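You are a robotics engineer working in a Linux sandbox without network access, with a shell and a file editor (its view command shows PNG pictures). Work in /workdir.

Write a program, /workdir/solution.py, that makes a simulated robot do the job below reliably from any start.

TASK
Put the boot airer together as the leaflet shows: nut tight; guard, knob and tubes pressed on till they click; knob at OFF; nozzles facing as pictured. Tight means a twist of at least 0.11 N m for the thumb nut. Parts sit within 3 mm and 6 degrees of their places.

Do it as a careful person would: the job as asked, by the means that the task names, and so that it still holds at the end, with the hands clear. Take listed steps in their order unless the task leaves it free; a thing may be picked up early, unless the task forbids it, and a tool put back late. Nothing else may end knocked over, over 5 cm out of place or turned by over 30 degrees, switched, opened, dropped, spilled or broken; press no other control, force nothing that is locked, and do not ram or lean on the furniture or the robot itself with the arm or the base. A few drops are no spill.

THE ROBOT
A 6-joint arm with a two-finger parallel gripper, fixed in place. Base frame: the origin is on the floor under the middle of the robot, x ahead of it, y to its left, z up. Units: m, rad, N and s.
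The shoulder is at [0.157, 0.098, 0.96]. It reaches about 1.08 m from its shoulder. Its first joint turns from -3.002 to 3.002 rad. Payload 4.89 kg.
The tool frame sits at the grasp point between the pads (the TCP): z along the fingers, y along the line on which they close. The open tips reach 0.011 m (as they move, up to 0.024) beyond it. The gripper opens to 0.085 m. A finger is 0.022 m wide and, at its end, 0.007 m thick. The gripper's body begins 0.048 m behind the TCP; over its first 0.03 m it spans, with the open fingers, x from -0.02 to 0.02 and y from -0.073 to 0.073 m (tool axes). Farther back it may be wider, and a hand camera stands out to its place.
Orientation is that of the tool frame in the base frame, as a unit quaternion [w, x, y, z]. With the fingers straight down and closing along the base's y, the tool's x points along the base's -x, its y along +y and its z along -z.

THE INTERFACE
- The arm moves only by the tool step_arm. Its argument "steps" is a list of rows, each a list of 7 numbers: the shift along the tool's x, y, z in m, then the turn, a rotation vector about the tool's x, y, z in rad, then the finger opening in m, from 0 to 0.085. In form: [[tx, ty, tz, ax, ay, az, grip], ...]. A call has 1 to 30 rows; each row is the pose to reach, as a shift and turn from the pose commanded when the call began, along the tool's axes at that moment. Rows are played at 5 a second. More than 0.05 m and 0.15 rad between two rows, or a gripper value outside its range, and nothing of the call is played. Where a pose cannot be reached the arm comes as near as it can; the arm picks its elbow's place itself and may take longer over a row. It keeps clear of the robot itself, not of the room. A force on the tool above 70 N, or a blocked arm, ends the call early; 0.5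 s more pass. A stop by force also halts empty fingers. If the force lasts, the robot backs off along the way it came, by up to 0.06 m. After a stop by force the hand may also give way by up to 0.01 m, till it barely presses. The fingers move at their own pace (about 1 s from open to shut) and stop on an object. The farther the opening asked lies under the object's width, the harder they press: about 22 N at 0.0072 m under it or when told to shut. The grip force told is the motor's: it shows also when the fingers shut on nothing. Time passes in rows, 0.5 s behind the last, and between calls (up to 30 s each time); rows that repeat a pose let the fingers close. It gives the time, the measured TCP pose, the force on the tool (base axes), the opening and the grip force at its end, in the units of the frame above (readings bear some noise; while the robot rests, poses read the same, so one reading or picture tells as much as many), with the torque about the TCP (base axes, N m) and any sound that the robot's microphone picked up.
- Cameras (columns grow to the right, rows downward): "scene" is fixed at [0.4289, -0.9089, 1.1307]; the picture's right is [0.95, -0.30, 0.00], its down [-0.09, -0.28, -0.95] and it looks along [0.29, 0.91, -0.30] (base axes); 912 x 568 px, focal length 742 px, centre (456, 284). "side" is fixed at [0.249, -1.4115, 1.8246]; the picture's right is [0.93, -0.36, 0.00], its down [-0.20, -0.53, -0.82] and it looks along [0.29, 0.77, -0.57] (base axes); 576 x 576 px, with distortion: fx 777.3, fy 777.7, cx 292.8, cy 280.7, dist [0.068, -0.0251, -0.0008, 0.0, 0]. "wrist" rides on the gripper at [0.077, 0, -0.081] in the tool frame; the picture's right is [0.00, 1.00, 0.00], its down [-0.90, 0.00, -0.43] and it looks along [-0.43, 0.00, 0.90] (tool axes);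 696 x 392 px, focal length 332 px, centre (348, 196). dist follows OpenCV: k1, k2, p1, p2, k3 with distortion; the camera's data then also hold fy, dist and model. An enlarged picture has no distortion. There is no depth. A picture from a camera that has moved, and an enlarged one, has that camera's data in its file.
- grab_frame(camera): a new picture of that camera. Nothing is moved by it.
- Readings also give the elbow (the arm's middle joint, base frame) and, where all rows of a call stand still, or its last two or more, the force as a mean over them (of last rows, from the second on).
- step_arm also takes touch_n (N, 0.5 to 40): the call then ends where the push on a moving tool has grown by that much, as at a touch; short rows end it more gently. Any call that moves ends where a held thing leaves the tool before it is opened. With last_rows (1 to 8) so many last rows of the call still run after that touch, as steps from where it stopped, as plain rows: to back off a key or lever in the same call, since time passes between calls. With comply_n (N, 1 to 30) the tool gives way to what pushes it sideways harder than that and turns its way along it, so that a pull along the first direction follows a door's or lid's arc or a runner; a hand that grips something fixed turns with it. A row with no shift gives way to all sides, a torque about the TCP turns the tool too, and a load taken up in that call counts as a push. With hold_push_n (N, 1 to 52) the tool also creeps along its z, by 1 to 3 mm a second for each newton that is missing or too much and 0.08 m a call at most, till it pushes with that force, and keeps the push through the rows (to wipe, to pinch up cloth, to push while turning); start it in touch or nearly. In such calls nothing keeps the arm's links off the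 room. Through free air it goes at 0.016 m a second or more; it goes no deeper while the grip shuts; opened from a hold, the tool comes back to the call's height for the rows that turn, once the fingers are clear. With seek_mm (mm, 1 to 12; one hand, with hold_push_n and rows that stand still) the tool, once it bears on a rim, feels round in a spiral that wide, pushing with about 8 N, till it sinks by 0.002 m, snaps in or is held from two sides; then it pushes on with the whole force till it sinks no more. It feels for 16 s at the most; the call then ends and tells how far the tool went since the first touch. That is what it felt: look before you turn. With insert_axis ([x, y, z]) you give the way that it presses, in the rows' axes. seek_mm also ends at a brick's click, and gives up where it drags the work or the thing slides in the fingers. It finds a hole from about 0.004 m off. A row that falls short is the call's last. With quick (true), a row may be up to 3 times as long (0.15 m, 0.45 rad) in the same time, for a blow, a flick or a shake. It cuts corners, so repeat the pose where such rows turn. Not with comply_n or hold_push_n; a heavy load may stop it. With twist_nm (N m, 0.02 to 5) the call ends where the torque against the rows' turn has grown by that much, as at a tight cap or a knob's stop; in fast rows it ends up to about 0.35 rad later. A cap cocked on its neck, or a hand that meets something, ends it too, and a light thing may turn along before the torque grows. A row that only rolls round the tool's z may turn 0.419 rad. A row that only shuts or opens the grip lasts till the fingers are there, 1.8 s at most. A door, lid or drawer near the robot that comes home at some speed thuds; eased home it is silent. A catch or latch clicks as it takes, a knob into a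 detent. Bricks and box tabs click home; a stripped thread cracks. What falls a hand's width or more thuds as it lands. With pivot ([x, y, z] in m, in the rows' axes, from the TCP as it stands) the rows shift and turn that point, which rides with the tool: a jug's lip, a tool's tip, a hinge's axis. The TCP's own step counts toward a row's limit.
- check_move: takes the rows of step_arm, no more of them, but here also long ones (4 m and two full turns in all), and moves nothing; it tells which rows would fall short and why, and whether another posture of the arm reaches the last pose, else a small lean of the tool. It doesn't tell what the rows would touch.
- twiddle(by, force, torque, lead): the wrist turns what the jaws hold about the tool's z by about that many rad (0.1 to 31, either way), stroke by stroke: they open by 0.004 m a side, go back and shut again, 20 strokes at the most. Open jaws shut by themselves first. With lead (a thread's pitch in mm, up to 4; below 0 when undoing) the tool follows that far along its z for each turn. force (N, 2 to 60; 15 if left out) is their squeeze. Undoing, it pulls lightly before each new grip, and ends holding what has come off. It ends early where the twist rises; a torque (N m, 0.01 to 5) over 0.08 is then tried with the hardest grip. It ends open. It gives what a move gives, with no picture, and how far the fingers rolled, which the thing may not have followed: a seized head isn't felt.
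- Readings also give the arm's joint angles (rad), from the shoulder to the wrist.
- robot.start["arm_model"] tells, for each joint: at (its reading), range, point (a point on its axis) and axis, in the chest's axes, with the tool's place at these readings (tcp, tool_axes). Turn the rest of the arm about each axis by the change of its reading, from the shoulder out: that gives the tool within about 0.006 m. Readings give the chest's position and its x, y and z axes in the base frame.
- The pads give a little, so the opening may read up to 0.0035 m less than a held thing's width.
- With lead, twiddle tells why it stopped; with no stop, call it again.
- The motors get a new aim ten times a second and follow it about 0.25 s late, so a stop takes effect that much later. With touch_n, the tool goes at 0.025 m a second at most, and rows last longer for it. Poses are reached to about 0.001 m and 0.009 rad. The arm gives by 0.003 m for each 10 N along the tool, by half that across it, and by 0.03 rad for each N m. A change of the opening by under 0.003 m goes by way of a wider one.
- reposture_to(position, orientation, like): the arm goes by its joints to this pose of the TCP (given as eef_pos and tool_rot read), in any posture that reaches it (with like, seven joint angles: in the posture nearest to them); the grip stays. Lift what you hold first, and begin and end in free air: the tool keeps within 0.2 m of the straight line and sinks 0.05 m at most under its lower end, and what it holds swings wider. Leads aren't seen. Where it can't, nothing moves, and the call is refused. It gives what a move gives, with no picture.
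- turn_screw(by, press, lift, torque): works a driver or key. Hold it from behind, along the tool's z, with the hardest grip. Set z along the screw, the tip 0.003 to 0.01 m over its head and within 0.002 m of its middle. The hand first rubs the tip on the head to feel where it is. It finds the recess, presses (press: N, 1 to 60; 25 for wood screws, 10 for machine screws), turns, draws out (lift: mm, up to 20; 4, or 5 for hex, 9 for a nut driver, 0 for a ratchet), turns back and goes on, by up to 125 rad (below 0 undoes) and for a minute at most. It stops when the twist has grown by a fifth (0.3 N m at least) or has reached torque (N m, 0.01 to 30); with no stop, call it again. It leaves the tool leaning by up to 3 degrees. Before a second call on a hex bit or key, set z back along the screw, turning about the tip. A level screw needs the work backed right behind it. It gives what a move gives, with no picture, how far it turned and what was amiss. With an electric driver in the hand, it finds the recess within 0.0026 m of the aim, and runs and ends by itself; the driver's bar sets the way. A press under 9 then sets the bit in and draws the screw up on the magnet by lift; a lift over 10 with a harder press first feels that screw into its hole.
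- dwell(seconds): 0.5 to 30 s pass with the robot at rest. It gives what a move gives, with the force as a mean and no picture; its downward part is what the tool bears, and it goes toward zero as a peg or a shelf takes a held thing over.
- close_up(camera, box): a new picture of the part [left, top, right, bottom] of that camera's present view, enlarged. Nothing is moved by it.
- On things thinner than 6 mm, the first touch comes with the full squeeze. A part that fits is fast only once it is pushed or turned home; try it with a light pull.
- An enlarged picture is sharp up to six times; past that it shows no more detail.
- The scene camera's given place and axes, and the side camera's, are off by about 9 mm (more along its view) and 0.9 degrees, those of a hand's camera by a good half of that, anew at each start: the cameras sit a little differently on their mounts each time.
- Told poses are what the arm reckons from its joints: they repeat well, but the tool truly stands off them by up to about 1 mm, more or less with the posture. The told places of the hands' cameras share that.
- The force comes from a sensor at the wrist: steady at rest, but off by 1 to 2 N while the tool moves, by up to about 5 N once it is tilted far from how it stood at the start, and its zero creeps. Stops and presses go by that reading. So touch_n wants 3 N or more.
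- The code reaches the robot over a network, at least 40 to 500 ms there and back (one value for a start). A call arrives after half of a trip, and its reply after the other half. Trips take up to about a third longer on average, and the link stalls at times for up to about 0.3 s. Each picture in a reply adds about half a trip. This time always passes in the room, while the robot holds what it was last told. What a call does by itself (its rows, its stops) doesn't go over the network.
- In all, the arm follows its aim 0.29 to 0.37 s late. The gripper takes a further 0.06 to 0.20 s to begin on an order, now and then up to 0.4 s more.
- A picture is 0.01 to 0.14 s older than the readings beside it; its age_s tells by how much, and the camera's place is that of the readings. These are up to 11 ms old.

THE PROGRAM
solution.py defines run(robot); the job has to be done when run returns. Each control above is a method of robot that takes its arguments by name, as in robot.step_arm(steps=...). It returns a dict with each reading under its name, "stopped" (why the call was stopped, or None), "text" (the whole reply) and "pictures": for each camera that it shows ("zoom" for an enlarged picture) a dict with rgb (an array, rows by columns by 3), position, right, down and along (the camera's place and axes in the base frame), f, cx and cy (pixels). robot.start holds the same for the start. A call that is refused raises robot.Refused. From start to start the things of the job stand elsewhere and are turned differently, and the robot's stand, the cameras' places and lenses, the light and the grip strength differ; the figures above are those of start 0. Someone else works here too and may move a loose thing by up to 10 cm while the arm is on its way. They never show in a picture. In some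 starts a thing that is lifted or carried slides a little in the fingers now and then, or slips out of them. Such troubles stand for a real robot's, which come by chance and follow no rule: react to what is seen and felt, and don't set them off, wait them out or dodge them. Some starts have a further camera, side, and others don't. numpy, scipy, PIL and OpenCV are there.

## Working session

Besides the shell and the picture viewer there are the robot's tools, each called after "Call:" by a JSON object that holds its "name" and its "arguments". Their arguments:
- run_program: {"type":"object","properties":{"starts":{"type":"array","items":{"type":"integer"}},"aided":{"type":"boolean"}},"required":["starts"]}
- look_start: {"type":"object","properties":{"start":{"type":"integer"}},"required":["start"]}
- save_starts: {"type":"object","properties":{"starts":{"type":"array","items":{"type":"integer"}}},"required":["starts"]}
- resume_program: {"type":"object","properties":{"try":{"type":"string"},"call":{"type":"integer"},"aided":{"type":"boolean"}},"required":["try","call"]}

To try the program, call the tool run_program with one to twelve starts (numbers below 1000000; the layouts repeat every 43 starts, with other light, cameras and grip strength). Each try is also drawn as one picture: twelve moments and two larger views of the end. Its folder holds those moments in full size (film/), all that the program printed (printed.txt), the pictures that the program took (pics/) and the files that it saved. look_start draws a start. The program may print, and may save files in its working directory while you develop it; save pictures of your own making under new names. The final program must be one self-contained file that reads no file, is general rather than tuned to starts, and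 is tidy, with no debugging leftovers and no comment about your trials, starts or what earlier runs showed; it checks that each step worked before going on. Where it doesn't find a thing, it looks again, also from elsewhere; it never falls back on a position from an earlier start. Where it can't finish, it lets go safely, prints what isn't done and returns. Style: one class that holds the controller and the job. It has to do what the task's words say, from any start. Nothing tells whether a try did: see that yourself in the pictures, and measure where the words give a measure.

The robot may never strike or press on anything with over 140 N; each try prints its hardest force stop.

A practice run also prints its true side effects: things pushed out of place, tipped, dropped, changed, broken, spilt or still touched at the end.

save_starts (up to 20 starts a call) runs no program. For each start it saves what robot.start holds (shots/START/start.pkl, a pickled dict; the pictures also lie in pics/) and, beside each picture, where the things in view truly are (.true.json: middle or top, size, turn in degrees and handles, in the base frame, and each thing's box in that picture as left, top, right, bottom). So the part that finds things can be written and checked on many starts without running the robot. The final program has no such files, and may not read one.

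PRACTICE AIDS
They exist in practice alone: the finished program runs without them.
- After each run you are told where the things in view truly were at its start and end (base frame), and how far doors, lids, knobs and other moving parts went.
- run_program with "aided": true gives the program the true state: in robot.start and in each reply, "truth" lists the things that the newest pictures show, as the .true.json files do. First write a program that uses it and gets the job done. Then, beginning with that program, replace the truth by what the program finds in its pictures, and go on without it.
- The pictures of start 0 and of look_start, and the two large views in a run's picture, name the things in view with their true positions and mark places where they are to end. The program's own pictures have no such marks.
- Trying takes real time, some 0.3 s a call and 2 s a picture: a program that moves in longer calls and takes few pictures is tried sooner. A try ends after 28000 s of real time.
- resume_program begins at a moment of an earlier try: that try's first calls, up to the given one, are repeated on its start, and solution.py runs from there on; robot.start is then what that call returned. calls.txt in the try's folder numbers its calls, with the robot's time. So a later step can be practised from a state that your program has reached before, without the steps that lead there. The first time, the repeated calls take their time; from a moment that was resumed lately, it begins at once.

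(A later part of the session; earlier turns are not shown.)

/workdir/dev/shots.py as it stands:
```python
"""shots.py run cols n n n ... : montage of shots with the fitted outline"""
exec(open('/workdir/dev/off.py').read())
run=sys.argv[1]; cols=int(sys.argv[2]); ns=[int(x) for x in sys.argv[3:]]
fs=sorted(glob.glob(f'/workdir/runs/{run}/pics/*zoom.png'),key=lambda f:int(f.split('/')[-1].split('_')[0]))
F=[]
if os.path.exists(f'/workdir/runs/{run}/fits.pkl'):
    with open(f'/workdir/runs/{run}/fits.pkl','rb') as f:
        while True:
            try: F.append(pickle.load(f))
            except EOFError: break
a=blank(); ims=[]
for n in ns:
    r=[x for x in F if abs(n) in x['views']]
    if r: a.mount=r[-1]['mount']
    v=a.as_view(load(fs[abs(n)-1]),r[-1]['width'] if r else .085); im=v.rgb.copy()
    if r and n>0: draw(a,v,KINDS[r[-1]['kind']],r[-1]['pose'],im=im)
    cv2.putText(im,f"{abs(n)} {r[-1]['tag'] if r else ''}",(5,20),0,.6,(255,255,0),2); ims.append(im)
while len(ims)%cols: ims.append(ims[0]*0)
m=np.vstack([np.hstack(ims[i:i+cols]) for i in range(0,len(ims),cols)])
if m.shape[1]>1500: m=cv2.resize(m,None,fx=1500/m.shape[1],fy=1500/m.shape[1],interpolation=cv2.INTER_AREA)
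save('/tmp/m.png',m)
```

Call:
{"name": "run_program", "arguments": {"starts": [1,2,5,8,14,3,4,11,12,15,16,17]}}

```text
start 1: the program ran to its end; ended at 1534 s after 902 calls; force stops 1, the hardest at 70 N; side effects: none; picture: runs/018_start1/film.png
truly, at the start (base frame, m): heater base middle [0.624, 0.045, 0.793], turned -89.0 degrees; fan wheel middle [0.42, 0.214, 0.759], turned 102.0 degrees; air filter middle [0.43, -0.067, 0.758], turned -84.0 degrees; seal ring middle [0.407, 0.351, 0.761], turned -89.0 degrees; boot nozzle middle [0.572, 0.489, 0.779], turned 73.0 degrees; drip collar middle [0.62, 0.321, 0.758], turned 125.0 degrees; seal ring middle [0.417, -0.269, 0.761], turned -89.0 degrees; boot nozzle middle [0.396, -0.14, 0.779], turned 86.0 degrees; drip collar middle [0.497, -0.17, 0.758], turned 121.0 degrees; seal ring middle [0.408, 0.276, 0.761], turned -89.0 degrees; mitten nozzle middle [0.589, 0.238, 0.789], turned -174.0 degrees; seal ring middle [0.416, -0.194, 0.761], turned -89.0 degrees; mitten nozzle middle [0.552, -0.343, 0.789], turned -44.0 degrees; thumb nut middle [0.609, 0.418, 0.755], turned -68.0 degrees; fan guard middle [0.378, 0.028, 0.775], turned 67.0 degrees; timer knob middle [0.355, -0.066, 0.755], turned -144.0 degrees
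truly, at the end (base frame, m): heater base middle [0.623, 0.044, 0.793], turned -90.0 degrees; fan wheel middle [0.42, 0.214, 0.759], turned 102.0 degrees; air filter middle [0.43, -0.067, 0.758], turned -84.0 degrees; seal ring middle [0.673, -0.018, 0.807], turned -147.0 degrees; boot nozzle middle [0.572, 0.489, 0.779], turned 73.0 degrees; drip collar middle [0.621, 0.321, 0.758], turned 125.0 degrees; seal ring middle [0.602, 0.173, 0.807], turned -120.0 degrees; boot nozzle middle [0.396, -0.14, 0.779], turned 86.0 degrees; drip collar middle [0.498, -0.17, 0.758], turned 121.0 degrees; seal ring middle [0.673, 0.107, 0.807], turned 28.0 degrees; mitten nozzle middle [0.589, 0.238, 0.789], turned -174.0 degrees; seal ring middle [0.603, -0.084, 0.807], turned -78.0 degrees; mitten nozzle middle [0.553, -0.343, 0.789], turned -44.0 degrees; thumb nut middle [0.609, 0.418, 0.755], turned -68.0 degrees; fan guard middle [0.378, 0.028, 0.775], turned 67.0 degrees; timer knob middle [0.354, -0.066, 0.755], turned -145.0 degrees
Trying again: the seal ring clung to a finger.
Trying again: the seal ring would not go on.
Trying again: the seal ring would not go on.
Trying again: the seal ring is not where it was.
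Trying again: no way was found to take the seal ring.
Trying again: the seal ring is not where it was.
Stopped: hook end.
Not fitted: 1 fan wheel, 1 thumb nut, 1 fan guard, 1 timer knob, 1 air filter, 2 short tube, 2 long tube, 2 drip collar, 2 mitten nozzle, 2 boot nozzle.

start 2: the program ran to its end; ended at 1603 s after 789 calls; force stops 0; side effects: none; picture: runs/018_start2/film.png
truly, at the start (base frame, m): heater base middle [0.625, -0.015, 0.793], turned -90.0 degrees; fan wheel middle [0.591, 0.202, 0.759], turned 43.0 degrees; air filter middle [0.367, 0.034, 0.758], turned 23.0 degrees; seal ring middle [0.413, 0.295, 0.761], turned -90.0 degrees; boot nozzle middle [0.391, 0.419, 0.779], turned -175.0 degrees; drip collar middle [0.509, 0.465, 0.748], turned 164.0 degrees; seal ring middle [0.413, -0.325, 0.761], turned -90.0 degrees; boot nozzle middle [0.452, -0.085, 0.779], turned -86.0 degrees; drip collar middle [0.506, -0.436, 0.758], turned -45.0 degrees; seal ring middle [0.413, 0.22, 0.761], turned -90.0 degrees; mitten nozzle middle [0.799, 0.279, 0.755], turned 67.0 degrees; seal ring middle [0.413, -0.25, 0.761], turned -90.0 degrees; mitten nozzle middle [0.414, -0.176, 0.789], turned 109.0 degrees; thumb nut middle [0.583, 0.275, 0.755], turned 33.0 degrees; fan guard middle [0.457, 0.122, 0.775], turned -172.0 degrees; timer knob middle [0.375, -0.03, 0.759], turned 93.0 degrees
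truly, at the end (base frame, m): heater base middle [0.625, -0.015, 0.793], turned -90.0 degrees; fan wheel middle [0.591, 0.202, 0.759], turned 43.0 degrees; air filter middle [0.367, 0.034, 0.758], turned 23.0 degrees; seal ring middle [0.605, 0.114, 0.807], turned -93.0 degrees; boot nozzle middle [0.391, 0.419, 0.779], turned -175.0 degrees; drip collar middle [0.509, 0.465, 0.748], turned 164.0 degrees; seal ring middle [0.454, -0.015, 0.753], turned -74.0 degrees; boot nozzle middle [0.452, -0.085, 0.779], turned -86.0 degrees; drip collar middle [0.506, -0.436, 0.758], turned -45.0 degrees; seal ring middle [0.667, -0.047, 0.807], turned -90.0 degrees; mitten nozzle middle [0.799, 0.279, 0.755], turned 67.0 degrees; seal ring middle [0.605, -0.142, 0.807], turned -150.0 degrees; mitten nozzle middle [0.414, -0.176, 0.789], turned 109.0 degrees; thumb nut middle [0.583, 0.275, 0.755], turned 33.0 degrees; fan guard middle [0.457, 0.122, 0.775], turned -172.0 degrees; timer knob middle [0.375, -0.03, 0.759], turned 93.0 degrees
Trying again: the seal ring clung to a finger.
Trying again: the seal ring is not where it was.
Trying again: the seal ring is not where it was.
Stopped: the seal ring could not be fitted.
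Not fitted: 1 fan wheel, 1 thumb nut, 1 fan guard, 1 timer knob, 1 air filter, 2 seal ring, 2 short tube, 2 long tube, 2 drip collar, 2 mitten nozzle, 2 boot nozzle.

start 5: the program ran to its end; ended at 237 s after 123 calls; force stops 0; side effects: none; picture: runs/018_start5/film.png
truly, at the start (base frame, m): heater base middle [0.625, -0.015, 0.793], turned -90.0 degrees; fan wheel middle [0.628, 0.309, 0.759], turned 84.0 degrees; air filter middle [0.417, -0.08, 0.758], turned 163.0 degrees; seal ring middle [0.413, 0.295, 0.761], turned -90.0 degrees; boot nozzle middle [0.55, 0.191, 0.779], turned 111.0 degrees; drip collar middle [0.378, 0.406, 0.758], turned -12.0 degrees; seal ring middle [0.413, -0.325, 0.761], turned -90.0 degrees; boot nozzle middle [0.72, -0.239, 0.779], turned -8.0 degrees; drip collar middle [0.546, -0.438, 0.758], turned -13.0 degrees; seal ring middle [0.413, 0.22, 0.761], turned -90.0 degrees; mitten nozzle middle [0.719, 0.215, 0.789], turned -91.0 degrees; seal ring middle [0.413, -0.25, 0.761], turned -90.0 degrees; mitten nozzle middle [0.496, -0.254, 0.789], turned -113.0 degrees; thumb nut middle [0.49, 0.246, 0.755], turned 163.0 degrees; fan guard middle [0.48, 0.044, 0.775], turned -172.0 degrees; timer knob middle [0.375, -0.192, 0.759], turned 9.0 degrees
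truly, at the end (base frame, m): heater base middle [0.625, -0.015, 0.793], turned -90.0 degrees; fan wheel middle [0.628, 0.309, 0.759], turned 84.0 degrees; air filter middle [0.417, -0.08, 0.758], turned 163.0 degrees; seal ring middle [0.605, 0.113, 0.807], turned -89.0 degrees; boot nozzle middle [0.55, 0.191, 0.779], turned 111.0 degrees; drip collar middle [0.378, 0.406, 0.758], turned -12.0 degrees; seal ring middle [0.675, -0.077, 0.807], turned -101.0 degrees; boot nozzle middle [0.72, -0.239, 0.779], turned -8.0 degrees; drip collar middle [0.546, -0.438, 0.758], turned -13.0 degrees; seal ring middle [0.604, -0.142, 0.807], turned -150.0 degrees; mitten nozzle middle [0.719, 0.215, 0.789], turned -91.0 degrees; seal ring middle [0.675, 0.047, 0.807], turned -87.0 degrees; mitten nozzle middle [0.496, -0.254, 0.789], turned -113.0 degrees; thumb nut middle [0.49, 0.246, 0.755], turned 163.0 degrees; fan guard middle [0.48, 0.044, 0.775], turned -172.0 degrees; timer knob middle [0.375, -0.192, 0.759], turned 9.0 degrees
Stopped: hook end.
Not fitted: 1 fan wheel, 1 thumb nut, 1 fan guard, 1 timer knob, 1 air filter, 2 short tube, 2 long tube, 2 drip collar, 2 mitten nozzle, 2 boot nozzle.

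start 8: the program ran to its end; ended at 565 s after 292 calls; force stops 0; side effects: none; picture: runs/018_start8/film.png
truly, at the start (base frame, m): heater base middle [0.826, 0.195, 0.793], turned -91.0 degrees; fan wheel middle [0.681, 0.332, 0.759], turned -91.0 degrees; air filter middle [0.688, 0.201, 0.758], turned -66.0 degrees; seal ring middle [0.618, 0.508, 0.761], turned -91.0 degrees; boot nozzle middle [0.877, 0.589, 0.779], turned -105.0 degrees; drip collar middle [0.646, 0.684, 0.748], turned 47.0 degrees; seal ring middle [0.61, -0.112, 0.761], turned -91.0 degrees; boot nozzle middle [0.675, -0.002, 0.779], turned 170.0 degrees; drip collar middle [0.692, -0.194, 0.758], turned -177.0 degrees; seal ring middle [0.617, 0.433, 0.761], turned -91.0 degrees; mitten nozzle middle [0.811, 0.446, 0.789], turned -36.0 degrees; seal ring middle [0.611, -0.037, 0.761], turned -91.0 degrees; mitten nozzle middle [0.793, -0.226, 0.789], turned -19.0 degrees; thumb nut middle [0.605, 0.373, 0.755], turned 83.0 degrees; fan guard middle [0.57, 0.274, 0.775], turned -60.0 degrees; timer knob middle [0.912, -0.051, 0.759], turned 109.0 degrees
truly, at the end (base frame, m): heater base middle [0.826, 0.195, 0.793], turned -91.0 degrees; fan wheel middle [0.681, 0.332, 0.759], turned -91.0 degrees; air filter middle [0.688, 0.201, 0.758], turned -66.0 degrees; seal ring middle [0.875, 0.133, 0.807], turned -91.0 degrees; boot nozzle middle [0.877, 0.589, 0.779], turned -105.0 degrees; drip collar middle [0.646, 0.684, 0.748], turned 47.0 degrees; seal ring middle [0.807, 0.323, 0.807], turned -90.0 degrees; boot nozzle middle [0.675, -0.002, 0.779], turned 170.0 degrees; drip collar middle [0.692, -0.194, 0.758], turned -177.0 degrees; seal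 ring middle [0.877, 0.257, 0.807], turned 123.0 degrees; mitten nozzle middle [0.811, 0.446, 0.789], turned -36.0 degrees; seal ring middle [0.805, 0.068, 0.807], turned -89.0 degrees; mitten nozzle middle [0.793, -0.226, 0.789], turned -19.0 degrees; thumb nut middle [0.605, 0.373, 0.755], turned 83.0 degrees; fan guard middle [0.57, 0.274, 0.775], turned -60.0 degrees; timer knob middle [0.912, -0.051, 0.759], turned 109.0 degrees
Trying again: a move ended early (stopped in row 11: the held thing left the tool; the commanded pose is now the measured one).
Trying again: the seal ring is not where it was.
Trying again: the seal ring is not where it was.
Trying again: the seal ring is not where it was.
Stopped: hook end.
Not fitted: 1 fan wheel, 1 thumb nut, 1 fan guard, 1 timer knob, 1 air filter, 2 short tube, 2 long tube, 2 drip collar, 2 mitten nozzle, 2 boot nozzle.

start 14: the program ran to its end; ended at 1250 s after 494 calls; force stops 0; side effects: none; picture: runs/018_start14/film.png
truly, at the start (base frame, m): heater base middle [0.675, 0.085, 0.793], turned -90.0 degrees; fan wheel middle [0.528, 0.22, 0.759], turned -90.0 degrees; air filter middle [0.525, 0.03, 0.758], turned 100.0 degrees; seal ring middle [0.463, 0.395, 0.761], turned -90.0 degrees; boot nozzle middle [0.722, 0.416, 0.779], turned 4.0 degrees; drip collar middle [0.578, 0.519, 0.758], turned 81.0 degrees; seal ring middle [0.463, -0.225, 0.761], turned -90.0 degrees; boot nozzle middle [0.7, -0.148, 0.779], turned 81.0 degrees; drip collar middle [0.528, -0.372, 0.756], turned -104.0 degrees; seal ring middle [0.463, 0.32, 0.761], turned -90.0 degrees; mitten nozzle middle [0.495, 0.472, 0.789], turned 168.0 degrees; seal ring middle [0.463, -0.15, 0.761], turned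 -90.0 degrees; mitten nozzle middle [0.462, 0.042, 0.789], turned -87.0 degrees; thumb nut middle [0.532, -0.07, 0.755], turned 66.0 degrees; fan guard middle [0.458, 0.117, 0.775], turned 171.0 degrees; timer knob middle [0.548, -0.253, 0.759], turned -34.0 degrees
truly, at the end (base frame, m): heater base middle [0.675, 0.085, 0.793], turned -90.0 degrees; fan wheel middle [0.528, 0.22, 0.759], turned -90.0 degrees; air filter middle [0.525, 0.03, 0.758], turned 100.0 degrees; seal ring middle [0.655, -0.043, 0.807], turned -122.0 degrees; boot nozzle middle [0.722, 0.416, 0.779], turned 4.0 degrees; drip collar middle [0.578, 0.519, 0.758], turned 81.0 degrees; seal ring middle [0.655, 0.213, 0.807], turned -91.0 degrees; boot nozzle middle [0.7, -0.148, 0.779], turned 81.0 degrees; drip collar middle [0.528, -0.372, 0.756], turned -104.0 degrees; seal ring middle [0.717, 0.053, 0.807], turned -59.0 degrees; mitten nozzle middle [0.495, 0.472, 0.789], turned 168.0 degrees; seal ring middle [0.656, 0.476, 0.753], turned -98.0 degrees; mitten nozzle middle [0.462, 0.042, 0.789], turned -88.0 degrees; thumb nut middle [0.532, -0.07, 0.755], turned 66.0 degrees; fan guard middle [0.458, 0.117, 0.775], turned 171.0 degrees; timer knob middle [0.548, -0.253, 0.759], turned -34.0 degrees
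Trying again: the seal ring clung to a finger.
Trying again: the seal ring is not where it was.
Trying again: the seal ring is not on its seat.
Trying again: the seal ring cannot be taken.
Trying again: the seal ring cannot be taken.
Trying again: the seal ring cannot be taken.
Trying again: the seal ring cannot be taken.
Trying again: the seal ring cannot be taken.
Trying again: the seal ring cannot be taken.
Trying again: the seal ring cannot be taken.
Trying again: the seal ring cannot be taken.
Stopped: the seal ring could not be fitted.
Not fitted: 1 fan wheel, 1 thumb nut, 1 fan guard, 1 timer knob, 1 air filter, 2 seal ring, 2 short tube, 2 long tube, 2 drip collar, 2 mitten nozzle, 2 boot nozzle.

start 3: the program ran to its end; ended at 305 s after 174 calls; force stops 0; side effects: none; picture: runs/018_start3/film.png
truly, at the start (base frame, m): heater base middle [0.784, 0.144, 0.793], turned -90.0 degrees; fan wheel middle [0.585, 0.31, 0.759], turned -83.0 degrees; air filter middle [0.646, -0.036, 0.758], turned 41.0 degrees; seal ring middle [0.569, 0.452, 0.761], turned -90.0 degrees; boot nozzle middle [0.727, 0.512, 0.779], turned -22.0 degrees; drip collar middle [0.64, 0.62, 0.753], turned 37.0 degrees; seal ring middle [0.574, -0.168, 0.761], turned -90.0 degrees; boot nozzle middle [0.704, -0.301, 0.779], turned 9.0 degrees; drip collar middle [0.546, -0.252, 0.758], turned -69.0 degrees; seal ring middle [0.57, 0.377, 0.761], turned -90.0 degrees; mitten nozzle middle [0.755, 0.352, 0.789], turned -167.0 degrees; seal ring middle [0.573, -0.093, 0.761], turned -90.0 degrees; mitten nozzle middle [0.863, -0.22, 0.789], turned -18.0 degrees; thumb nut middle [0.541, 0.534, 0.755], turned 146.0 degrees; fan guard middle [0.556, 0.226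, 0.775], turned 112.0 degrees; timer knob middle [0.535, 0.044, 0.759], turned -9.0 degrees
truly, at the end (base frame, m): heater base middle [0.784, 0.144, 0.793], turned -90.0 degrees; fan wheel middle [0.585, 0.31, 0.759], turned -83.0 degrees; air filter middle [0.646, -0.036, 0.758], turned 41.0 degrees; seal ring middle [0.834, 0.082, 0.807], turned -71.0 degrees; boot nozzle middle [0.727, 0.512, 0.779], turned -22.0 degrees; drip collar middle [0.64, 0.62, 0.753], turned 37.0 degrees; seal ring middle [0.764, 0.016, 0.807], turned -150.0 degrees; boot nozzle middle [0.704, -0.301, 0.779], turned 9.0 degrees; drip collar middle [0.546, -0.252, 0.758], turned -69.0 degrees; seal ring middle [0.833, 0.206, 0.807], turned -90.0 degrees; mitten nozzle middle [0.755, 0.352, 0.789], turned -167.0 degrees; seal ring middle [0.762, 0.272, 0.807], turned -89.0 degrees; mitten nozzle middle [0.863, -0.22, 0.789], turned -18.0 degrees; thumb nut middle [0.541, 0.534, 0.755], turned 146.0 degrees; fan guard middle [0.556, 0.226, 0.775], turned 112.0 degrees; timer knob middle [0.535, 0.044, 0.759], turned -9.0 degrees
Stopped: hook end.
Not fitted: 1 fan wheel, 1 thumb nut, 1 fan guard, 1 timer knob, 1 air filter, 2 short tube, 2 long tube, 2 drip collar, 2 mitten nozzle, 2 boot nozzle.

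start 4: the program ran to its end; ended at 1268 s after 549 calls; force stops 0; side effects: none; picture: runs/018_start4/film.png
truly, at the start (base frame, m): heater base middle [0.734, 0.107, 0.793], turned -90.0 degrees; fan wheel middle [0.558, 0.045, 0.759], turned -169.0 degrees; air filter middle [0.479, 0.033, 0.758], turned -66.0 degrees; seal ring middle [0.52, 0.415, 0.761], turned -90.0 degrees; boot nozzle middle [0.668, 0.451, 0.779], turned -18.0 degrees; drip collar middle [0.536, 0.577, 0.754], turned 55.0 degrees; seal ring middle [0.525, -0.205, 0.761], turned -90.0 degrees; boot nozzle middle [0.664, -0.226, 0.779], turned -113.0 degrees; drip collar middle [0.548, -0.31, 0.758], turned -166.0 degrees; seal ring middle [0.52, 0.34, 0.761], turned -90.0 degrees; mitten nozzle middle [0.485, 0.465, 0.789], turned 0.0 degrees; seal ring middle [0.524, -0.13, 0.761], turned -90.0 degrees; mitten nozzle middle [0.755, -0.102, 0.789], turned 90.0 degrees; thumb nut middle [0.486, 0.285, 0.755], turned 88.0 degrees; fan guard middle [0.49, 0.179, 0.775], turned 20.0 degrees; timer knob middle [0.566, 0.118, 0.759], turned 67.0 degrees
truly, at the end (base frame, m): heater base middle [0.734, 0.107, 0.793], turned -90.0 degrees; fan wheel middle [0.558, 0.045, 0.759], turned -169.0 degrees; air filter middle [0.479, 0.033, 0.758], turned -66.0 degrees; seal ring middle [0.715, -0.021, 0.807], turned -59.0 degrees; boot nozzle middle [0.668, 0.451, 0.779], turned -18.0 degrees; drip collar middle [0.536, 0.577, 0.754], turned 55.0 degrees; seal ring middle [0.774, 0.075, 0.807], turned -59.0 degrees; boot nozzle middle [0.664, -0.226, 0.779], turned -113.0 degrees; drip collar middle [0.548, -0.31, 0.758], turned -166.0 degrees; seal ring middle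 [0.563, 0.225, 0.753], turned 61.0 degrees; mitten nozzle middle [0.485, 0.465, 0.789], turned 0.0 degrees; seal ring middle [0.713, 0.235, 0.807], turned -90.0 degrees; mitten nozzle middle [0.755, -0.102, 0.789], turned 90.0 degrees; thumb nut middle [0.486, 0.285, 0.755], turned 88.0 degrees; fan guard middle [0.49, 0.179, 0.775], turned 20.0 degrees; timer knob middle [0.566, 0.117, 0.759], turned 67.0 degrees
Trying again: the seal ring clung to a finger.
Trying again: the seal ring is not where it was.
Trying again: the seal ring clung to a finger.
Trying again: no way was found to take the seal ring.
Trying again: the seal ring is not where it was.
Trying again: the seal ring is not where it was.
Stopped: the seal ring could not be fitted.
Not fitted: 1 fan wheel, 1 thumb nut, 1 fan guard, 1 timer knob, 1 air filter, 2 seal ring, 2 short tube, 2 long tube, 2 drip collar, 2 mitten nozzle, 2 boot nozzle.

start 11: the program ran to its end; ended at 1271 s after 651 calls; force stops 0; side effects: none; picture: runs/018_start11/film.png
truly, at the start (base frame, m): heater base middle [0.686, 0.039, 0.793], turned -90.0 degrees; fan wheel middle [0.54, 0.175, 0.759], turned -90.0 degrees; air filter middle [0.47, 0.02, 0.758], turned 102.0 degrees; seal ring middle [0.476, 0.35, 0.761], turned -90.0 degrees; boot nozzle middle [0.729, 0.424, 0.779], turned 34.0 degrees; drip collar middle [0.482, 0.466, 0.758], turned -73.0 degrees; seal ring middle [0.473, -0.27, 0.761], turned -90.0 degrees; boot nozzle middle [0.824, -0.253, 0.769], turned 132.0 degrees; drip collar middle [0.43, -0.343, 0.758], turned -102.0 degrees; seal ring middle [0.475, 0.275, 0.761], turned -90.0 degrees; mitten nozzle middle [0.589, 0.331, 0.789], turned -113.0 degrees; seal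 ring middle [0.474, -0.195, 0.761], turned -90.0 degrees; mitten nozzle middle [0.639, -0.275, 0.789], turned -169.0 degrees; thumb nut middle [0.553, 0.258, 0.755], turned -149.0 degrees; fan guard middle [0.546, 0.045, 0.775], turned 89.0 degrees; timer knob middle [0.432, 0.092, 0.759], turned 27.0 degrees
truly, at the end (base frame, m): heater base middle [0.687, 0.039, 0.793], turned -90.0 degrees; fan wheel middle [0.54, 0.175, 0.759], turned -90.0 degrees; air filter middle [0.47, 0.02, 0.758], turned 102.0 degrees; seal ring middle [0.515, -0.079, 0.753], turned -130.0 degrees; boot nozzle middle [0.729, 0.424, 0.779], turned 34.0 degrees; drip collar middle [0.482, 0.466, 0.758], turned -73.0 degrees; seal ring middle [0.667, 0.167, 0.807], turned -89.0 degrees; boot nozzle middle [0.824, -0.253, 0.769], turned 132.0 degrees; drip collar middle [0.43, -0.343, 0.758], turned -102.0 degrees; seal ring middle [0.729, 0.01, 0.807], turned -90.0 degrees; mitten nozzle middle [0.589, 0.331, 0.789], turned -113.0 degrees; seal ring middle [0.666, -0.089, 0.807], turned -90.0 degrees; mitten nozzle middle [0.639, -0.275, 0.789], turned -169.0 degrees; thumb nut middle [0.553, 0.258, 0.755], turned -149.0 degrees; fan guard middle [0.547, 0.045, 0.775], turned 89.0 degrees; timer knob middle [0.432, 0.092, 0.759], turned 27.0 degrees
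Trying again: the seal ring clung to a finger.
Trying again: the seal ring is not where it was.
Trying again: the seal ring is not where it was.
Trying again: the seal ring is not where it was.
Trying again: the seal ring is not where it was.
Trying again: the seal ring is not on its seat.
Stopped: the seal ring could not be fitted.
Not fitted: 1 fan wheel, 1 thumb nut, 1 fan guard, 1 timer knob, 1 air filter, 2 seal ring, 2 short tube, 2 long tube, 2 drip collar, 2 mitten nozzle, 2 boot nozzle.

start 12: the program ran to its end; ended at 1544 s after 799 calls; force stops 0; side effects: none; picture: runs/018_start12/film.png
truly, at the start (base frame, m): heater base middle [0.776, 0.032, 0.793], turned -89.0 degrees; fan wheel middle [0.627, 0.164, 0.759], turned -89.0 degrees; air filter middle [0.549, -0.067, 0.758], turned 169.0 degrees; seal ring middle [0.558, 0.338, 0.761], turned -89.0 degrees; boot nozzle middle [0.711, 0.322, 0.779], turned -133.0 degrees; drip collar middle [0.818, 0.437, 0.758], turned 18.0 degrees; seal ring middle [0.571, -0.282, 0.761], turned -89.0 degrees; boot nozzle middle [0.879, -0.284, 0.779], turned 158.0 degrees; drip collar middle [0.775, -0.179, 0.758], turned 101.0 degrees; seal ring middle [0.56, 0.263, 0.761], turned -89.0 degrees; mitten nozzle middle [0.618, 0.25, 0.789], turned -4.0 degrees; seal ring middle [0.569, -0.207, 0.761], turned -89.0 degrees; mitten nozzle middle [0.806, -0.389, 0.789], turned 128.0 degrees; thumb nut middle [0.529, 0.444, 0.755], turned 1.0 degrees; fan guard middle [0.603, 0.068, 0.775], turned 12.0 degrees; timer knob middle [0.693, -0.37, 0.759], turned -15.0 degrees
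truly, at the end (base frame, m): heater base middle [0.777, 0.032, 0.793], turned -89.0 degrees; fan wheel middle [0.627, 0.164, 0.759], turned -89.0 degrees; air filter middle [0.55, -0.067, 0.758], turned 169.0 degrees; seal ring middle [0.754, 0.159, 0.807], turned -89.0 degrees; boot nozzle middle [0.712, 0.322, 0.779], turned -133.0 degrees; drip collar middle [0.818, 0.437, 0.758], turned 18.0 degrees; seal ring middle [0.759, -0.096, 0.807], turned -118.0 degrees; boot nozzle middle [0.88, -0.284, 0.779], turned 158.0 degrees; drip collar middle [0.775, -0.179, 0.758], turned 101.0 degrees; seal ring middle [0.818, 0.001, 0.807], turned -58.0 degrees; mitten nozzle middle [0.618, 0.25, 0.789], turned -4.0 degrees; seal ring middle [0.607, -0.031, 0.753], turned -70.0 degrees; mitten nozzle middle [0.806, -0.389, 0.789], turned 128.0 degrees; thumb nut middle [0.529, 0.444, 0.755], turned 1.0 degrees; fan guard middle [0.603, 0.068, 0.775], turned 12.0 degrees; timer knob middle [0.693, -0.371, 0.759], turned -15.0 degrees
Trying again: the seal ring clung to a finger.
Trying again: the seal ring is not where it was.
Trying again: the seal ring is not where it was.
Stopped: the seal ring could not be fitted.
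Not fitted: 1 fan wheel, 1 thumb nut, 1 fan guard, 1 timer knob, 1 air filter, 2 seal ring, 2 short tube, 2 long tube, 2 drip collar, 2 mitten nozzle, 2 boot nozzle.

start 15: the program ran to its end; ended at 237 s after 141 calls; force stops 0; side effects: none; picture: runs/018_start15/film.png
truly, at the start (base frame, m): heater base middle [0.725, 0.035, 0.793], turned -90.0 degrees; fan wheel middle [0.509, 0.462, 0.759], turned 139.0 degrees; air filter middle [0.475, -0.001, 0.758], turned -145.0 degrees; seal ring middle [0.513, 0.345, 0.761], turned -90.0 degrees; boot nozzle middle [0.635, 0.245, 0.779], turned 118.0 degrees; drip collar middle [0.709, 0.437, 0.758], turned -137.0 degrees; seal ring middle [0.513, -0.275, 0.761], turned -90.0 degrees; boot nozzle middle [0.47, -0.402, 0.779], turned -23.0 degrees; drip collar middle [0.607, -0.445, 0.748], turned -154.0 degrees; seal ring middle [0.513, 0.27, 0.761], turned -90.0 degrees; mitten nozzle middle [0.82, 0.381, 0.789], turned -125.0 degrees; seal ring middle [0.513, -0.2, 0.761], turned -90.0 degrees; mitten nozzle middle [0.667, -0.333, 0.789], turned -115.0 degrees; thumb nut middle [0.486, 0.124, 0.755], turned 99.0 degrees; fan guard middle [0.562, -0.094, 0.775], turned -78.0 degrees; timer knob middle [0.481, 0.175, 0.759], turned 54.0 degrees
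truly, at the end (base frame, m): heater base middle [0.725, 0.035, 0.793], turned -90.0 degrees; fan wheel middle [0.509, 0.462, 0.759], turned 139.0 degrees; air filter middle [0.475, -0.001, 0.758], turned -145.0 degrees; seal ring middle [0.705, -0.093, 0.807], turned -91.0 degrees; boot nozzle middle [0.635, 0.245, 0.779], turned 118.0 degrees; drip collar middle [0.709, 0.437, 0.758], turned -137.0 degrees; seal ring middle [0.775, -0.027, 0.807], turned -73.0 degrees; boot nozzle middle [0.47, -0.402, 0.779], turned -23.0 degrees; drip collar middle [0.607, -0.445, 0.748], turned -154.0 degrees; seal ring middle [0.705, 0.163, 0.807], turned -90.0 degrees; mitten nozzle middle [0.82, 0.381, 0.789], turned -125.0 degrees; seal ring middle [0.775, 0.097, 0.807], turned -87.0 degrees; mitten nozzle middle [0.667, -0.333, 0.789], turned -115.0 degrees; thumb nut middle [0.486, 0.124, 0.755], turned 99.0 degrees; fan guard middle [0.562, -0.094, 0.775], turned -78.0 degrees; timer knob middle [0.481, 0.175, 0.759], turned 54.0 degrees
Stopped: hook end.
Not fitted: 1 fan wheel, 1 thumb nut, 1 fan guard, 1 timer knob, 1 air filter, 2 short tube, 2 long tube, 2 drip collar, 2 mitten nozzle, 2 boot nozzle.

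start 16: the program ran to its end; ended at 379 s after 168 calls; force stops 0; side effects: none; picture: runs/018_start16/film.png
truly, at the start (base frame, m): heater base middle [0.675, 0.137, 0.793], turned -91.0 degrees; fan wheel middle [0.53, 0.274, 0.759], turned -91.0 degrees; air filter middle [0.433, -0.237, 0.758], turned 118.0 degrees; seal ring middle [0.469, 0.451, 0.761], turned -91.0 degrees; boot nozzle middle [0.583, 0.586, 0.779], turned 128.0 degrees; drip collar middle [0.446, 0.29, 0.758], turned -26.0 degrees; seal ring middle [0.457, -0.169, 0.761], turned -91.0 degrees; boot nozzle middle [0.448, -0.021, 0.779], turned -61.0 degrees; drip collar middle [0.68, -0.283, 0.758], turned -44.0 degrees; seal ring middle [0.467, 0.376, 0.761], turned -91.0 degrees; mitten nozzle middle [0.725, 0.497, 0.789], turned -9.0 degrees; seal ring middle [0.458, -0.094, 0.761], turned -91.0 degrees; mitten nozzle middle [0.621, -0.086, 0.789], turned 59.0 degrees; thumb nut middle [0.435, 0.198, 0.755], turned 95.0 degrees; fan guard middle [0.499, 0.195, 0.775], turned -91.0 degrees; timer knob middle [0.552, -0.309, 0.759], turned 22.0 degrees
truly, at the end (base frame, m): heater base middle [0.675, 0.137, 0.793], turned -91.0 degrees; fan wheel middle [0.53, 0.274, 0.759], turned -91.0 degrees; air filter middle [0.433, -0.237, 0.758], turned 118.0 degrees; seal ring middle [0.723, 0.074, 0.807], turned -91.0 degrees; boot nozzle middle [0.583, 0.586, 0.779], turned 128.0 degrees; drip collar middle [0.446, 0.29, 0.758], turned -26.0 degrees; seal ring middle [0.726, 0.198, 0.807], turned -91.0 degrees; boot nozzle middle [0.448, -0.021, 0.779], turned -61.0 degrees; drip collar middle [0.68, -0.283, 0.758], turned -44.0 degrees; seal ring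 middle [0.657, 0.265, 0.807], turned -89.0 degrees; mitten nozzle middle [0.725, 0.497, 0.789], turned -9.0 degrees; seal ring middle [0.652, 0.009, 0.807], turned -60.0 degrees; mitten nozzle middle [0.621, -0.086, 0.789], turned 59.0 degrees; thumb nut middle [0.435, 0.198, 0.755], turned 95.0 degrees; fan guard middle [0.499, 0.195, 0.775], turned -91.0 degrees; timer knob middle [0.552, -0.309, 0.759], turned 22.0 degrees
Trying again: the seal ring clung to a finger.
Stopped: hook end.
Not fitted: 1 fan wheel, 1 thumb nut, 1 fan guard, 1 timer knob, 1 air filter, 2 short tube, 2 long tube, 2 drip collar, 2 mitten nozzle, 2 boot nozzle.

start 17: the program ran to its end; ended at 685 s after 308 calls; force stops 0; side effects: none; picture: runs/018_start17/film.png
truly, at the start (base frame, m): heater base middle [0.675, 0.085, 0.793], turned -90.0 degrees; fan wheel middle [0.481, 0.225, 0.759], turned 175.0 degrees; air filter middle [0.435, 0.006, 0.758], turned -149.0 degrees; seal ring middle [0.463, 0.395, 0.761], turned -90.0 degrees; boot nozzle middle [0.668, 0.379, 0.779], turned -20.0 degrees; drip collar middle [0.436, 0.47, 0.758], turned -126.0 degrees; seal ring middle [0.463, -0.225, 0.761], turned -90.0 degrees; boot nozzle middle [0.642, -0.194, 0.779], turned 92.0 degrees; drip collar middle [0.544, -0.332, 0.758], turned 14.0 degrees; seal ring middle [0.463, 0.32, 0.761], turned -90.0 degrees; mitten nozzle middle [0.758, 0.312, 0.789], turned 51.0 degrees; seal ring middle [0.463, -0.15, 0.761], turned -90.0 degrees; mitten nozzle middle [0.71, -0.294, 0.789], turned 54.0 degrees; thumb nut middle [0.416, 0.119, 0.755], turned 142.0 degrees; fan guard middle [0.515, 0.108, 0.775], turned 121.0 degrees; timer knob middle [0.437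, -0.281, 0.759], turned -125.0 degrees
truly, at the end (base frame, m): heater base middle [0.675, 0.085, 0.793], turned -90.0 degrees; fan wheel middle [0.481, 0.225, 0.759], turned 175.0 degrees; air filter middle [0.435, 0.006, 0.758], turned -149.0 degrees; seal ring middle [0.725, 0.024, 0.807], turned -90.0 degrees; boot nozzle middle [0.668, 0.379, 0.779], turned -20.0 degrees; drip collar middle [0.436, 0.47, 0.758], turned -126.0 degrees; seal ring middle [0.725, 0.148, 0.807], turned -152.0 degrees; boot nozzle middle [0.642, -0.194, 0.779], turned 92.0 degrees; drip collar middle [0.544, -0.332, 0.758], turned 14.0 degrees; seal ring middle [0.655, -0.042, 0.807], turned -150.0 degrees; mitten nozzle middle [0.758, 0.312, 0.789], turned 51.0 degrees; seal ring middle [0.655, 0.213, 0.807], turned -88.0 degrees; mitten nozzle middle [0.71, -0.294, 0.789], turned 54.0 degrees; thumb nut middle [0.416, 0.119, 0.755], turned 142.0 degrees; fan guard middle [0.515, 0.108, 0.775], turned 121.0 degrees; timer knob middle [0.437, -0.281, 0.759], turned -125.0 degrees
Trying again: the seal ring clung to a finger.
Trying again: the seal ring is not where it was.
Trying again: the seal ring is not where it was.
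Trying again: the seal ring is not where it was.
Trying again: the seal ring slipped from the fingers.
Stopped: hook end.
Not fitted: 1 fan wheel, 1 thumb nut, 1 fan guard, 1 timer knob, 1 air filter, 2 short tube, 2 long tube, 2 drip collar, 2 mitten nozzle, 2 boot nozzle.
```

```bash
cd /workdir; cat dev/lg.sh; grep -v found runs/018_start2/log.txt | cut -c1-170 | head -120
```

```text
#!/bin/bash
# usage: lg.sh run_dir  -> compact log
grep -v -E " twiddle | found (long|short|boot|mitten|drip|air|fan|timer|thumb)" $1/log.txt | sed 's/the force on the tool changed by as much as was asked; the commanded pose now lies on the row.s line, as far along as the tool got/touch/; s/; the commanded pose is now the measured one//' | cut -c1-220
60 #16 base [625.1 -15.7 749.5 | -0.0 0.0 0.0] mount [-2.8 -2.2 -3.5 | -0.8 -0.3 -0.1] True
60 #16 plan seal ring 0.3 (0, 60.0, 0, 20) ((-20, -128), 300)
83 #17   inspect 1.0 [0.2 0.2 -0.5 | 0.1 0.0 0.0] [-211.7 -234.6 7.5 | 0.1 0.0 0.0]
83 #17 plan seal ring 0.3 (0, 60.0, 0, 20) ((-20, -128), 300)
85 #18   inspect 0.99 [0.3 0.0 -1.1 | 0.6 -0.5 0.0] [-211.4 -234.6 6.9 | 0.6 -0.5 0.0]
92 #18   grip [-0.1 -0.1 0.4 | -0.2 -0.2 0.3] 0.0116 29.5 [0.0, -0.8, 0.2]
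99 #19   hold 0.81 [0.2 0.4 -0.2 | 1.5 0.2 -0.0] 0.0116
104 #19     stopped in row 4: the force on the tool changed by as much as was asked; the commanded pose now lies on the row's line, as far along as the tool got None [-0.
104 #19   lower 5 True [-20.1 -128.2 76.9 | -0.4 -0.0 -59.8] 0.0116
108 #20   clings 0.11 [-5.8 5.9 0.7 | 0.6 5.4 0.8]
108 #21   seated 0.96 [-0.8 0.4 14.2 | 7.7 12.7 0.8]
111 #22   seated 0.94 [-1.0 0.0 15.1 | 7.7 13.0 3.0]
114 #23   seated 0.96 [-0.5 0.3 14.3 | 7.7 12.5 1.6]
122 #23     stopped in row 10: the force on the tool changed by as much as was asked; the commanded pose now lies on the row's line, as far along as the tool got None [0.
122 #23   pushed [0.4 0.0 -78.0 | 0.1 -0.1 0.1]
128 #23   pushed [0.4 -0.4 -60.9 | -0.4 0.2 0.1]
131 #24   seated 0.92 [-0.5 0.6 -0.8 | -0.0 -0.0 -0.0]
131 #24 plan seal ring 0.0 (0, 0.0, 0, 20) ((-20, 128), 0)
138 #25   inspect 0.99 [0.1 0.2 -0.3 | -0.2 -0.1 -0.0] [-211.9 309.9 7.7 | -0.2 -0.1 -0.0]
138 #25 plan seal ring 0.0 (0, 0.0, 0, 20) ((-20, 128), 0)
140 #26   inspect 0.97 [0.1 -0.1 -0.4 | -0.2 -0.1 -0.0] [-211.9 309.9 7.6 | -0.2 -0.1 -0.0]
147 #26   grip [-0.1 -0.3 0.6 | 0.0 -0.1 -0.3] 0.0116 25.8 [0.5, -0.1, 0.2]
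154 #27   hold 0.83 [-0.1 0.3 -0.4 | 1.7 0.6 0.0] 0.0116
159 #27     stopped in row 4: the force on the tool changed by as much as was asked; the commanded pose now lies on the row's line, as far along as the tool got None [0.7
159 #27   lower 5 True [-19.4 127.7 77.4 | 0.3 -0.0 0.4] 0.0116
162 #28   clings 0.04 [-0.8 -0.9 -0.1 | -3.6 8.6 0.3]
162 #29   seated 0.96 [0.7 0.5 -0.5 | -0.0 0.0 -0.0]
162 #29 plan seal ring 0.1 (0, 15.0, 0, 20) ((50, -62), 345)
168 #30   inspect 0.99 [0.2 0.1 -0.2 | -0.2 -0.0 -0.0] [-211.8 235.0 7.8 | -0.2 -0.0 -0.0]
168 #30 plan seal ring 0.1 (0, 15.0, 0, 20) ((50, -62), 345)
170 #31   inspect 0.97 [-0.1 0.1 0.0 | -0.1 0.0 -0.0] [-211.9 235.1 8.0 | -0.1 0.0 -0.0]
177 #31   grip [0.4 0.0 -0.1 | -0.1 0.0 -0.4] 0.0112 34.4 [-0.1, -1.1, -0.1]
184 #32   hold 0.8 [0.2 -0.0 0.2 | 0.6 -0.0 0.0] 0.0109
189 #32     stopped in row 4: the force on the tool changed by as much as was asked; the commanded pose now lies on the row's line, as far along as the tool got None [0.3
189 #32   lower 5 True [49.4 -61.5 76.4 | -0.2 -0.0 -15.1] 0.0109
192 #33   clings 0.77 [0.5 -0.8 0.1 | 0.0 -0.1 -0.0]
202 #34   clings 0.16 [-2.2 -0.6 0.3 | -0.3 18.8 -0.5]
202 #34 SETBACK the seal ring clung to a finger
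238 #44 plan seal ring 0.5 (1, 75.0, 0, 53) aside
273 #45   inspect 0.99 [-0.0 -0.1 -0.3 | -0.0 0.3 -0.0] [-212.0 -310.0 7.7 | -0.0 0.3 -0.0]
273 #45 plan seal ring 0.5 (1, 75.0, 0, 53) aside
275 #46   inspect 0.97 [0.4 0.3 -1.1 | 0.4 0.0 -0.0] [-211.6 -309.7 6.9 | 0.4 0.0 -0.0]
282 #46   grip [-0.3 -0.1 -1.1 | -0.0 -0.1 -0.0] 0.0267 3.4 [-0.2, 0.5, 3.7]
292 #46     stopped in row 13: the force on the tool changed by as much as was asked; the commanded pose now lies on the row's line, as far along as the tool got None [0.
296 #46 plan seal ring 0.5 (0, 0.0, 0, 20) ((50, -62), 0)
300 #47   inspect 0.1 [-6.1 4.4 1.4 | 16.0 -11.9 -0.3] [-218.1 -305.4 9.4 | 16.0 -11.9 -0.3]
300 #47 SETBACK the seal ring is not where it was
337 #57 plan seal ring 0.8 (1, 255.0, 0, 53) aside
369 #58   inspect 0.99 [-0.5 0.3 0.1 | 0.0 -0.1 1.1] [-169.9 -0.4 0.1 | 0.0 -0.1 1.1]
369 #58 plan seal ring 0.8 (1, 255.0, 0, 53) aside
371 #59   inspect 0.99 [-0.1 -0.0 -0.4 | -0.3 0.3 0.0] [-170.0 -0.5 -0.4 | -0.3 0.3 1.1]
378 #59     stopped in row 2: the held thing left the tool; the commanded pose is now the measured one None [-0.3, 0.0, 0.1]
378 #59   grip [-0.9 0.7 -1.1 | 0.0 -0.0 0.1] 0.0267 2.5 [-0.3, 0.0, 0.1]
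386 #59     stopped in row 13: the force on the tool changed by as much as was asked; the commanded pose now lies on the row's line, as far along as the tool got None [-0
389 #59 plan seal ring 0.7 (0, 120.0, 0, 20) ((50, -62), 240)
400 #60   inspect 0.96 [0.4 1.3 -1.5 | -0.4 -0.0 -0.0] [-169.5 61.2 -0.4 | -0.3 -0.0 -0.0]
400 #60 plan seal ring 0.7 (0, 120.0, 0, 20) ((50, -62), 240)
402 #61   inspect 0.91 [0.0 0.1 -0.6 | 0.1 0.2 -0.0] [-169.5 61.3 -0.6 | 0.1 0.2 -0.0]
409 #61   grip [-0.2 -0.2 -0.0 | -0.1 -0.1 -0.2] 0.0116 28.9 [-0.5, 0.2, 0.6]
417 #62   hold 0.82 [0.2 -0.3 0.5 | 0.7 1.5 -0.0] 0.0116
422 #62     stopped in row 4: the force on the tool changed by as much as was asked; the commanded pose now lies on the row's line, as far along as the tool got None [-0.
422 #62   lower 5 True [49.6 -61.8 76.2 | -0.1 0.5 -120.0] 0.0116
426 #63   clings 0.13 [0.9 -1.2 -1.1 | -23.5 -14.3 0.5]
426 #64   seated 0.77 [-0.4 -0.3 3.1 | -8.3 6.6 0.2]
429 #65   seated 0.75 [-0.3 -0.5 3.4 | -8.6 6.6 0.0]
432 #66   seated 0.78 [-0.3 -0.3 3.2 | -8.2 6.6 0.1]
439 #66   pushed [0.3 -0.2 -77.8 | -0.3 -0.1 0.1]
445 #66     stopped in row 11: the force on the tool changed by as much as was asked; the commanded pose now lies on the row's line, as far along as the tool got None [0.
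445 #66   pushed [-0.3 -0.1 -65.8 | 0.0 -0.2 -0.2]
448 #67   seated 0.76 [-0.6 -0.3 3.2 | -8.2 7.0 0.4]
451 #68   seated 0.74 [-0.3 -0.5 3.7 | -8.6 6.7 0.0]
456 #69   seated 0.78 [-0.4 -0.3 3.3 | -8.4 7.1 0.1]
463 #69   pushed [-0.0 -0.1 -77.9 | 0.1 0.1 -0.0]
469 #69     stopped in row 11: the force on the tool changed by as much as was asked; the commanded pose now lies on the row's line, as far along as the tool got None [0.
469 #69   pushed [-0.3 0.0 -65.9 | -0.1 0.2 -0.0]
472 #70   seated 0.77 [-0.5 -0.3 2.8 | -8.1 7.1 0.4]
475 #71   seated 0.74 [-0.4 -0.4 3.3 | -8.5 7.2 0.0]
480 #72   seated 0.77 [-0.5 -0.2 2.9 | -8.2 7.5 0.1]
487 #72   pushed [-0.3 0.0 -77.8 | 0.0 -0.3 -0.0]
494 #72     stopped in row 11: the force on the tool changed by as much as was asked; the commanded pose now lies on the row's line, as far along as the tool got None [0.
494 #72   pushed [-0.1 -0.1 -65.6 | 0.0 -0.2 0.1]
496 #73   seated 0.78 [-0.6 -0.1 2.8 | -8.0 7.2 0.4]
499 #74   seated 0.74 [-0.5 -0.1 3.1 | -8.2 7.5 0.1]
504 #75   seated 0.77 [-0.5 -0.2 3.1 | -8.3 7.6 0.1]
504 #76   seated 0.84 [-0.6 -0.1 2.6 | -7.7 7.4 0.5]
508 #77   seated 0.78 [-0.6 -0.2 3.0 | -8.2 7.8 0.1]
511 #78   seated 0.81 [-0.6 -0.1 3.0 | -8.1 7.7 0.2]
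518 #78   pushed [-0.3 0.1 -77.5 | 0.1 0.2 0.1]
525 #78     stopped in row 11: the force on the tool changed by as much as was asked; the commanded pose now lies on the row's line, as far along as the tool got None [0.
525 #78   pushed [0.1 -0.1 -65.5 | -0.3 -0.1 0.1]
528 #79   seated 0.77 [-0.5 0.1 2.8 | -7.8 7.3 0.3]
531 #80   seated 0.75 [-0.5 0.1 3.0 | -7.7 7.2 0.0]
534 #81   seated 0.78 [-0.5 -0.1 3.1 | -7.9 7.4 0.1]
541 #81   pushed [-0.4 -0.4 -77.8 | -0.2 0.0 -0.2]
547 #81     stopped in row 11: the force on the tool changed by as much as was asked; the commanded pose now lies on the row's line, as far along as the tool got None [-0
547 #81   pushed [0.3 0.3 -65.9 | 0.2 0.1 -0.2]
550 #82   seated 0.77 [-0.5 0.1 3.0 | -7.7 7.3 0.3]
553 #83   seated 0.73 [-0.4 0.1 2.9 | -7.4 7.2 0.0]
558 #84   seated 0.77 [-0.4 0.1 3.0 | -7.5 7.2 0.1]
564 #84   pushed [-0.2 -0.9 -78.0 | 0.2 -0.2 0.1]
571 #84     stopped in row 11: the force on the tool changed by as much as was asked; the commanded pose now lies on the row's line, as far along as the tool got None [-0
571 #84   pushed [-0.4 1.3 -65.7 | 0.1 -0.0 0.1]
574 #85   seated 0.78 [-0.4 0.1 2.8 | -7.6 7.6 0.4]
577 #86   seated 0.74 [-0.4 0.1 2.8 | -7.7 7.8 0.1]
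582 #87   seated 0.78 [-0.4 -0.1 3.2 | -7.8 7.7 0.1]
582 #87 plan seal ring 1.3 (1, 180.0, 0, 53) aside
591 #88   inspect 0.79 [-0.1 0.2 -0.2 | -0.6 0.2 0.1] [49.9 -61.7 56.9 | 9.8 -7.9 109.0]
591 #88 plan seal ring 1.3 (1, 180.0, 0, 53) aside
593 #89   inspect 0.74 [0.2 -0.2 0.2 | -0.6 0.2 0.0] [50.1 -61.5 57.2 | 9.2 -8.3 108.9]
601 #89   grip [-0.7 -0.3 -0.4 | -0.1 0.0 -0.0] 0.0383 40.8 [-0.1, 0.3, 0.3]
603 #89     stopped in row 8: the held thing left the tool; the commanded pose is now the measured one None [-0.1, 0.0, -0.5]
611 #89     stopped in row 12: the force on the tool changed by as much as was asked; the commanded pose now lies on the row's line, as far along as the tool got None [0.
615 #89 plan seal ring 0.7 (0, 300.0, 0, 20) ((50, -62), 60)
618 #90   inspect 0.99 [-0.3 -0.2 -2.9 | -0.1 -0.1 0.0] [-170.2 59.5 -0.2 | -0.1 -0.0 0.0]
618 #90 plan seal ring 0.7 (0, 300.0, 0, 20) ((50, -62), 60)
620 #91   inspect 0.98 [-0.1 -0.1 -0.6 | -0.6 -0.1 0.0] [-170.3 59.5 -0.6 | -0.6 -0.1 0.0]
627 #91   grip [-0.1 0.2 -0.4 | -0.1 -0.4 -0.1] 0.0116 35.6 [0.2, 0.5, 0.0]
634 #92   hold 0.8 [-0.0 -0.1 0.7 | 1.2 0.4 -0.0] 0.0116
639 #92     stopped in row 4: the force on the tool changed by as much as was asked; the commanded pose now lies on the row's line, as far along as the tool got None [-0.
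639 #92   lower 5 True [50.8 -62.2 75.9 | -0.4 -0.1 60.3] 0.0116
```

```bash
cd /workdir; export OMP_NUM_THREADS=1; python3 dev/shots.py runs/018_start2 3 33 34 -64 -65 -66 -89; grep "found seal" runs/018_start2/log.txt | head -20
```

```text
60 #16 found seal ring 0.91 [-212.0 -309.8 7.7 | 1.6 1.5 0.0]
60 #16 found seal ring 0.89 [-212.1 234.9 8.4 | 0.3 1.8 -0.0]
60 #16 found seal ring 0.9 [-212.0 309.8 8.1 | -0.3 -0.3 -0.0]
60 #16 found seal ring 0.9 [-211.9 -234.8 7.7 | 0.6 0.3 -0.0]
238 #44 found seal ring 0.89 [-212.1 -309.9 7.9 | -0.1 0.9 0.0]
238 #44 found seal ring 0.87 [-212.1 -309.9 7.8 | 1.0 1.1 120.2]
337 #57 found seal ring 0.87 [-169.6 -0.7 0.7 | 0.7 4.7 -0.0]
337 #57 found seal ring 0.82 [-169.6 -0.8 -0.2 | 6.1 8.3 155.6]
1544 #220 found seal ring 0.87 [-169.1 58.1 0.5 | -0.4 3.3 0.0]
1544 #220 found seal ring 0.85 [-169.1 57.9 0.6 | 2.6 4.1 35.1]Traceback (most recent call last):
  File "/workdir/dev/shots.py", line 15, in <module>
    v=a.as_view(load(fs[abs(n)-1]),r[-1]['width'] if r else .085); im=v.rgb.copy()
                     ~~^^^^^^^^^^
IndexError: list index out of range
```

View /tmp/m.png

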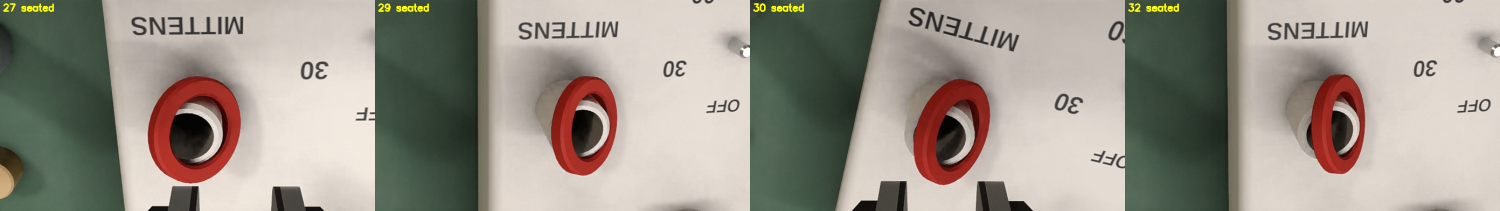

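```bash
cd /workdir; export OMP_NUM_THREADS=1; cat dev/shots.py; ls runs/018_start2/pics | head -5; ls runs/018_start2/pics | wc -l
```

```text
"""shots.py run cols n n n ... : montage of shots with the fitted outline"""
exec(open('/workdir/dev/off.py').read())
run=sys.argv[1]; cols=int(sys.argv[2]); ns=[int(x) for x in sys.argv[3:]]
fs=sorted(glob.glob(f'/workdir/runs/{run}/pics/*zoom.png'),key=lambda f:int(f.split('/')[-1].split('_')[0]))
F=[]
if os.path.exists(f'/workdir/runs/{run}/fits.pkl'):
    with open(f'/workdir/runs/{run}/fits.pkl','rb') as f:
        while True:
            try: F.append(pickle.load(f))
            except EOFError: break
a=blank(); ims=[]
for n in ns:
    r=[x for x in F if abs(n) in x['views']]
    if r: a.mount=r[-1]['mount']
    v=a.as_view(load(fs[abs(n)-1]),r[-1]['width'] if r else .085); im=v.rgb.copy()
    if r and n>0: draw(a,v,KINDS[r[-1]['kind']],r[-1]['pose'],im=im)
    cv2.putText(im,f"{abs(n)} {r[-1]['tag'] if r else ''}",(5,20),0,.6,(255,255,0),2); ims.append(im)
while len(ims)%cols: ims.append(ims[0]*0)
m=np.vstack([np.hstack(ims[i:i+cols]) for i in range(0,len(ims),cols)])
if m.shape[1]>1500: m=cv2.resize(m,None,fx=1500/m.shape[1],fy=1500/m.shape[1],interpolation=cv2.INTER_AREA)
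save('/tmp/m.png',m)
000_scene.json
000_scene.png
000_side.json
000_side.png
000_wrist.json
450
```

```bash
cd /workdir; export OMP_NUM_THREADS=1; python3 dev/shots.py 018_start2 3 33 -34 -64 -65 -66 -89
```

```text
(no output)
```

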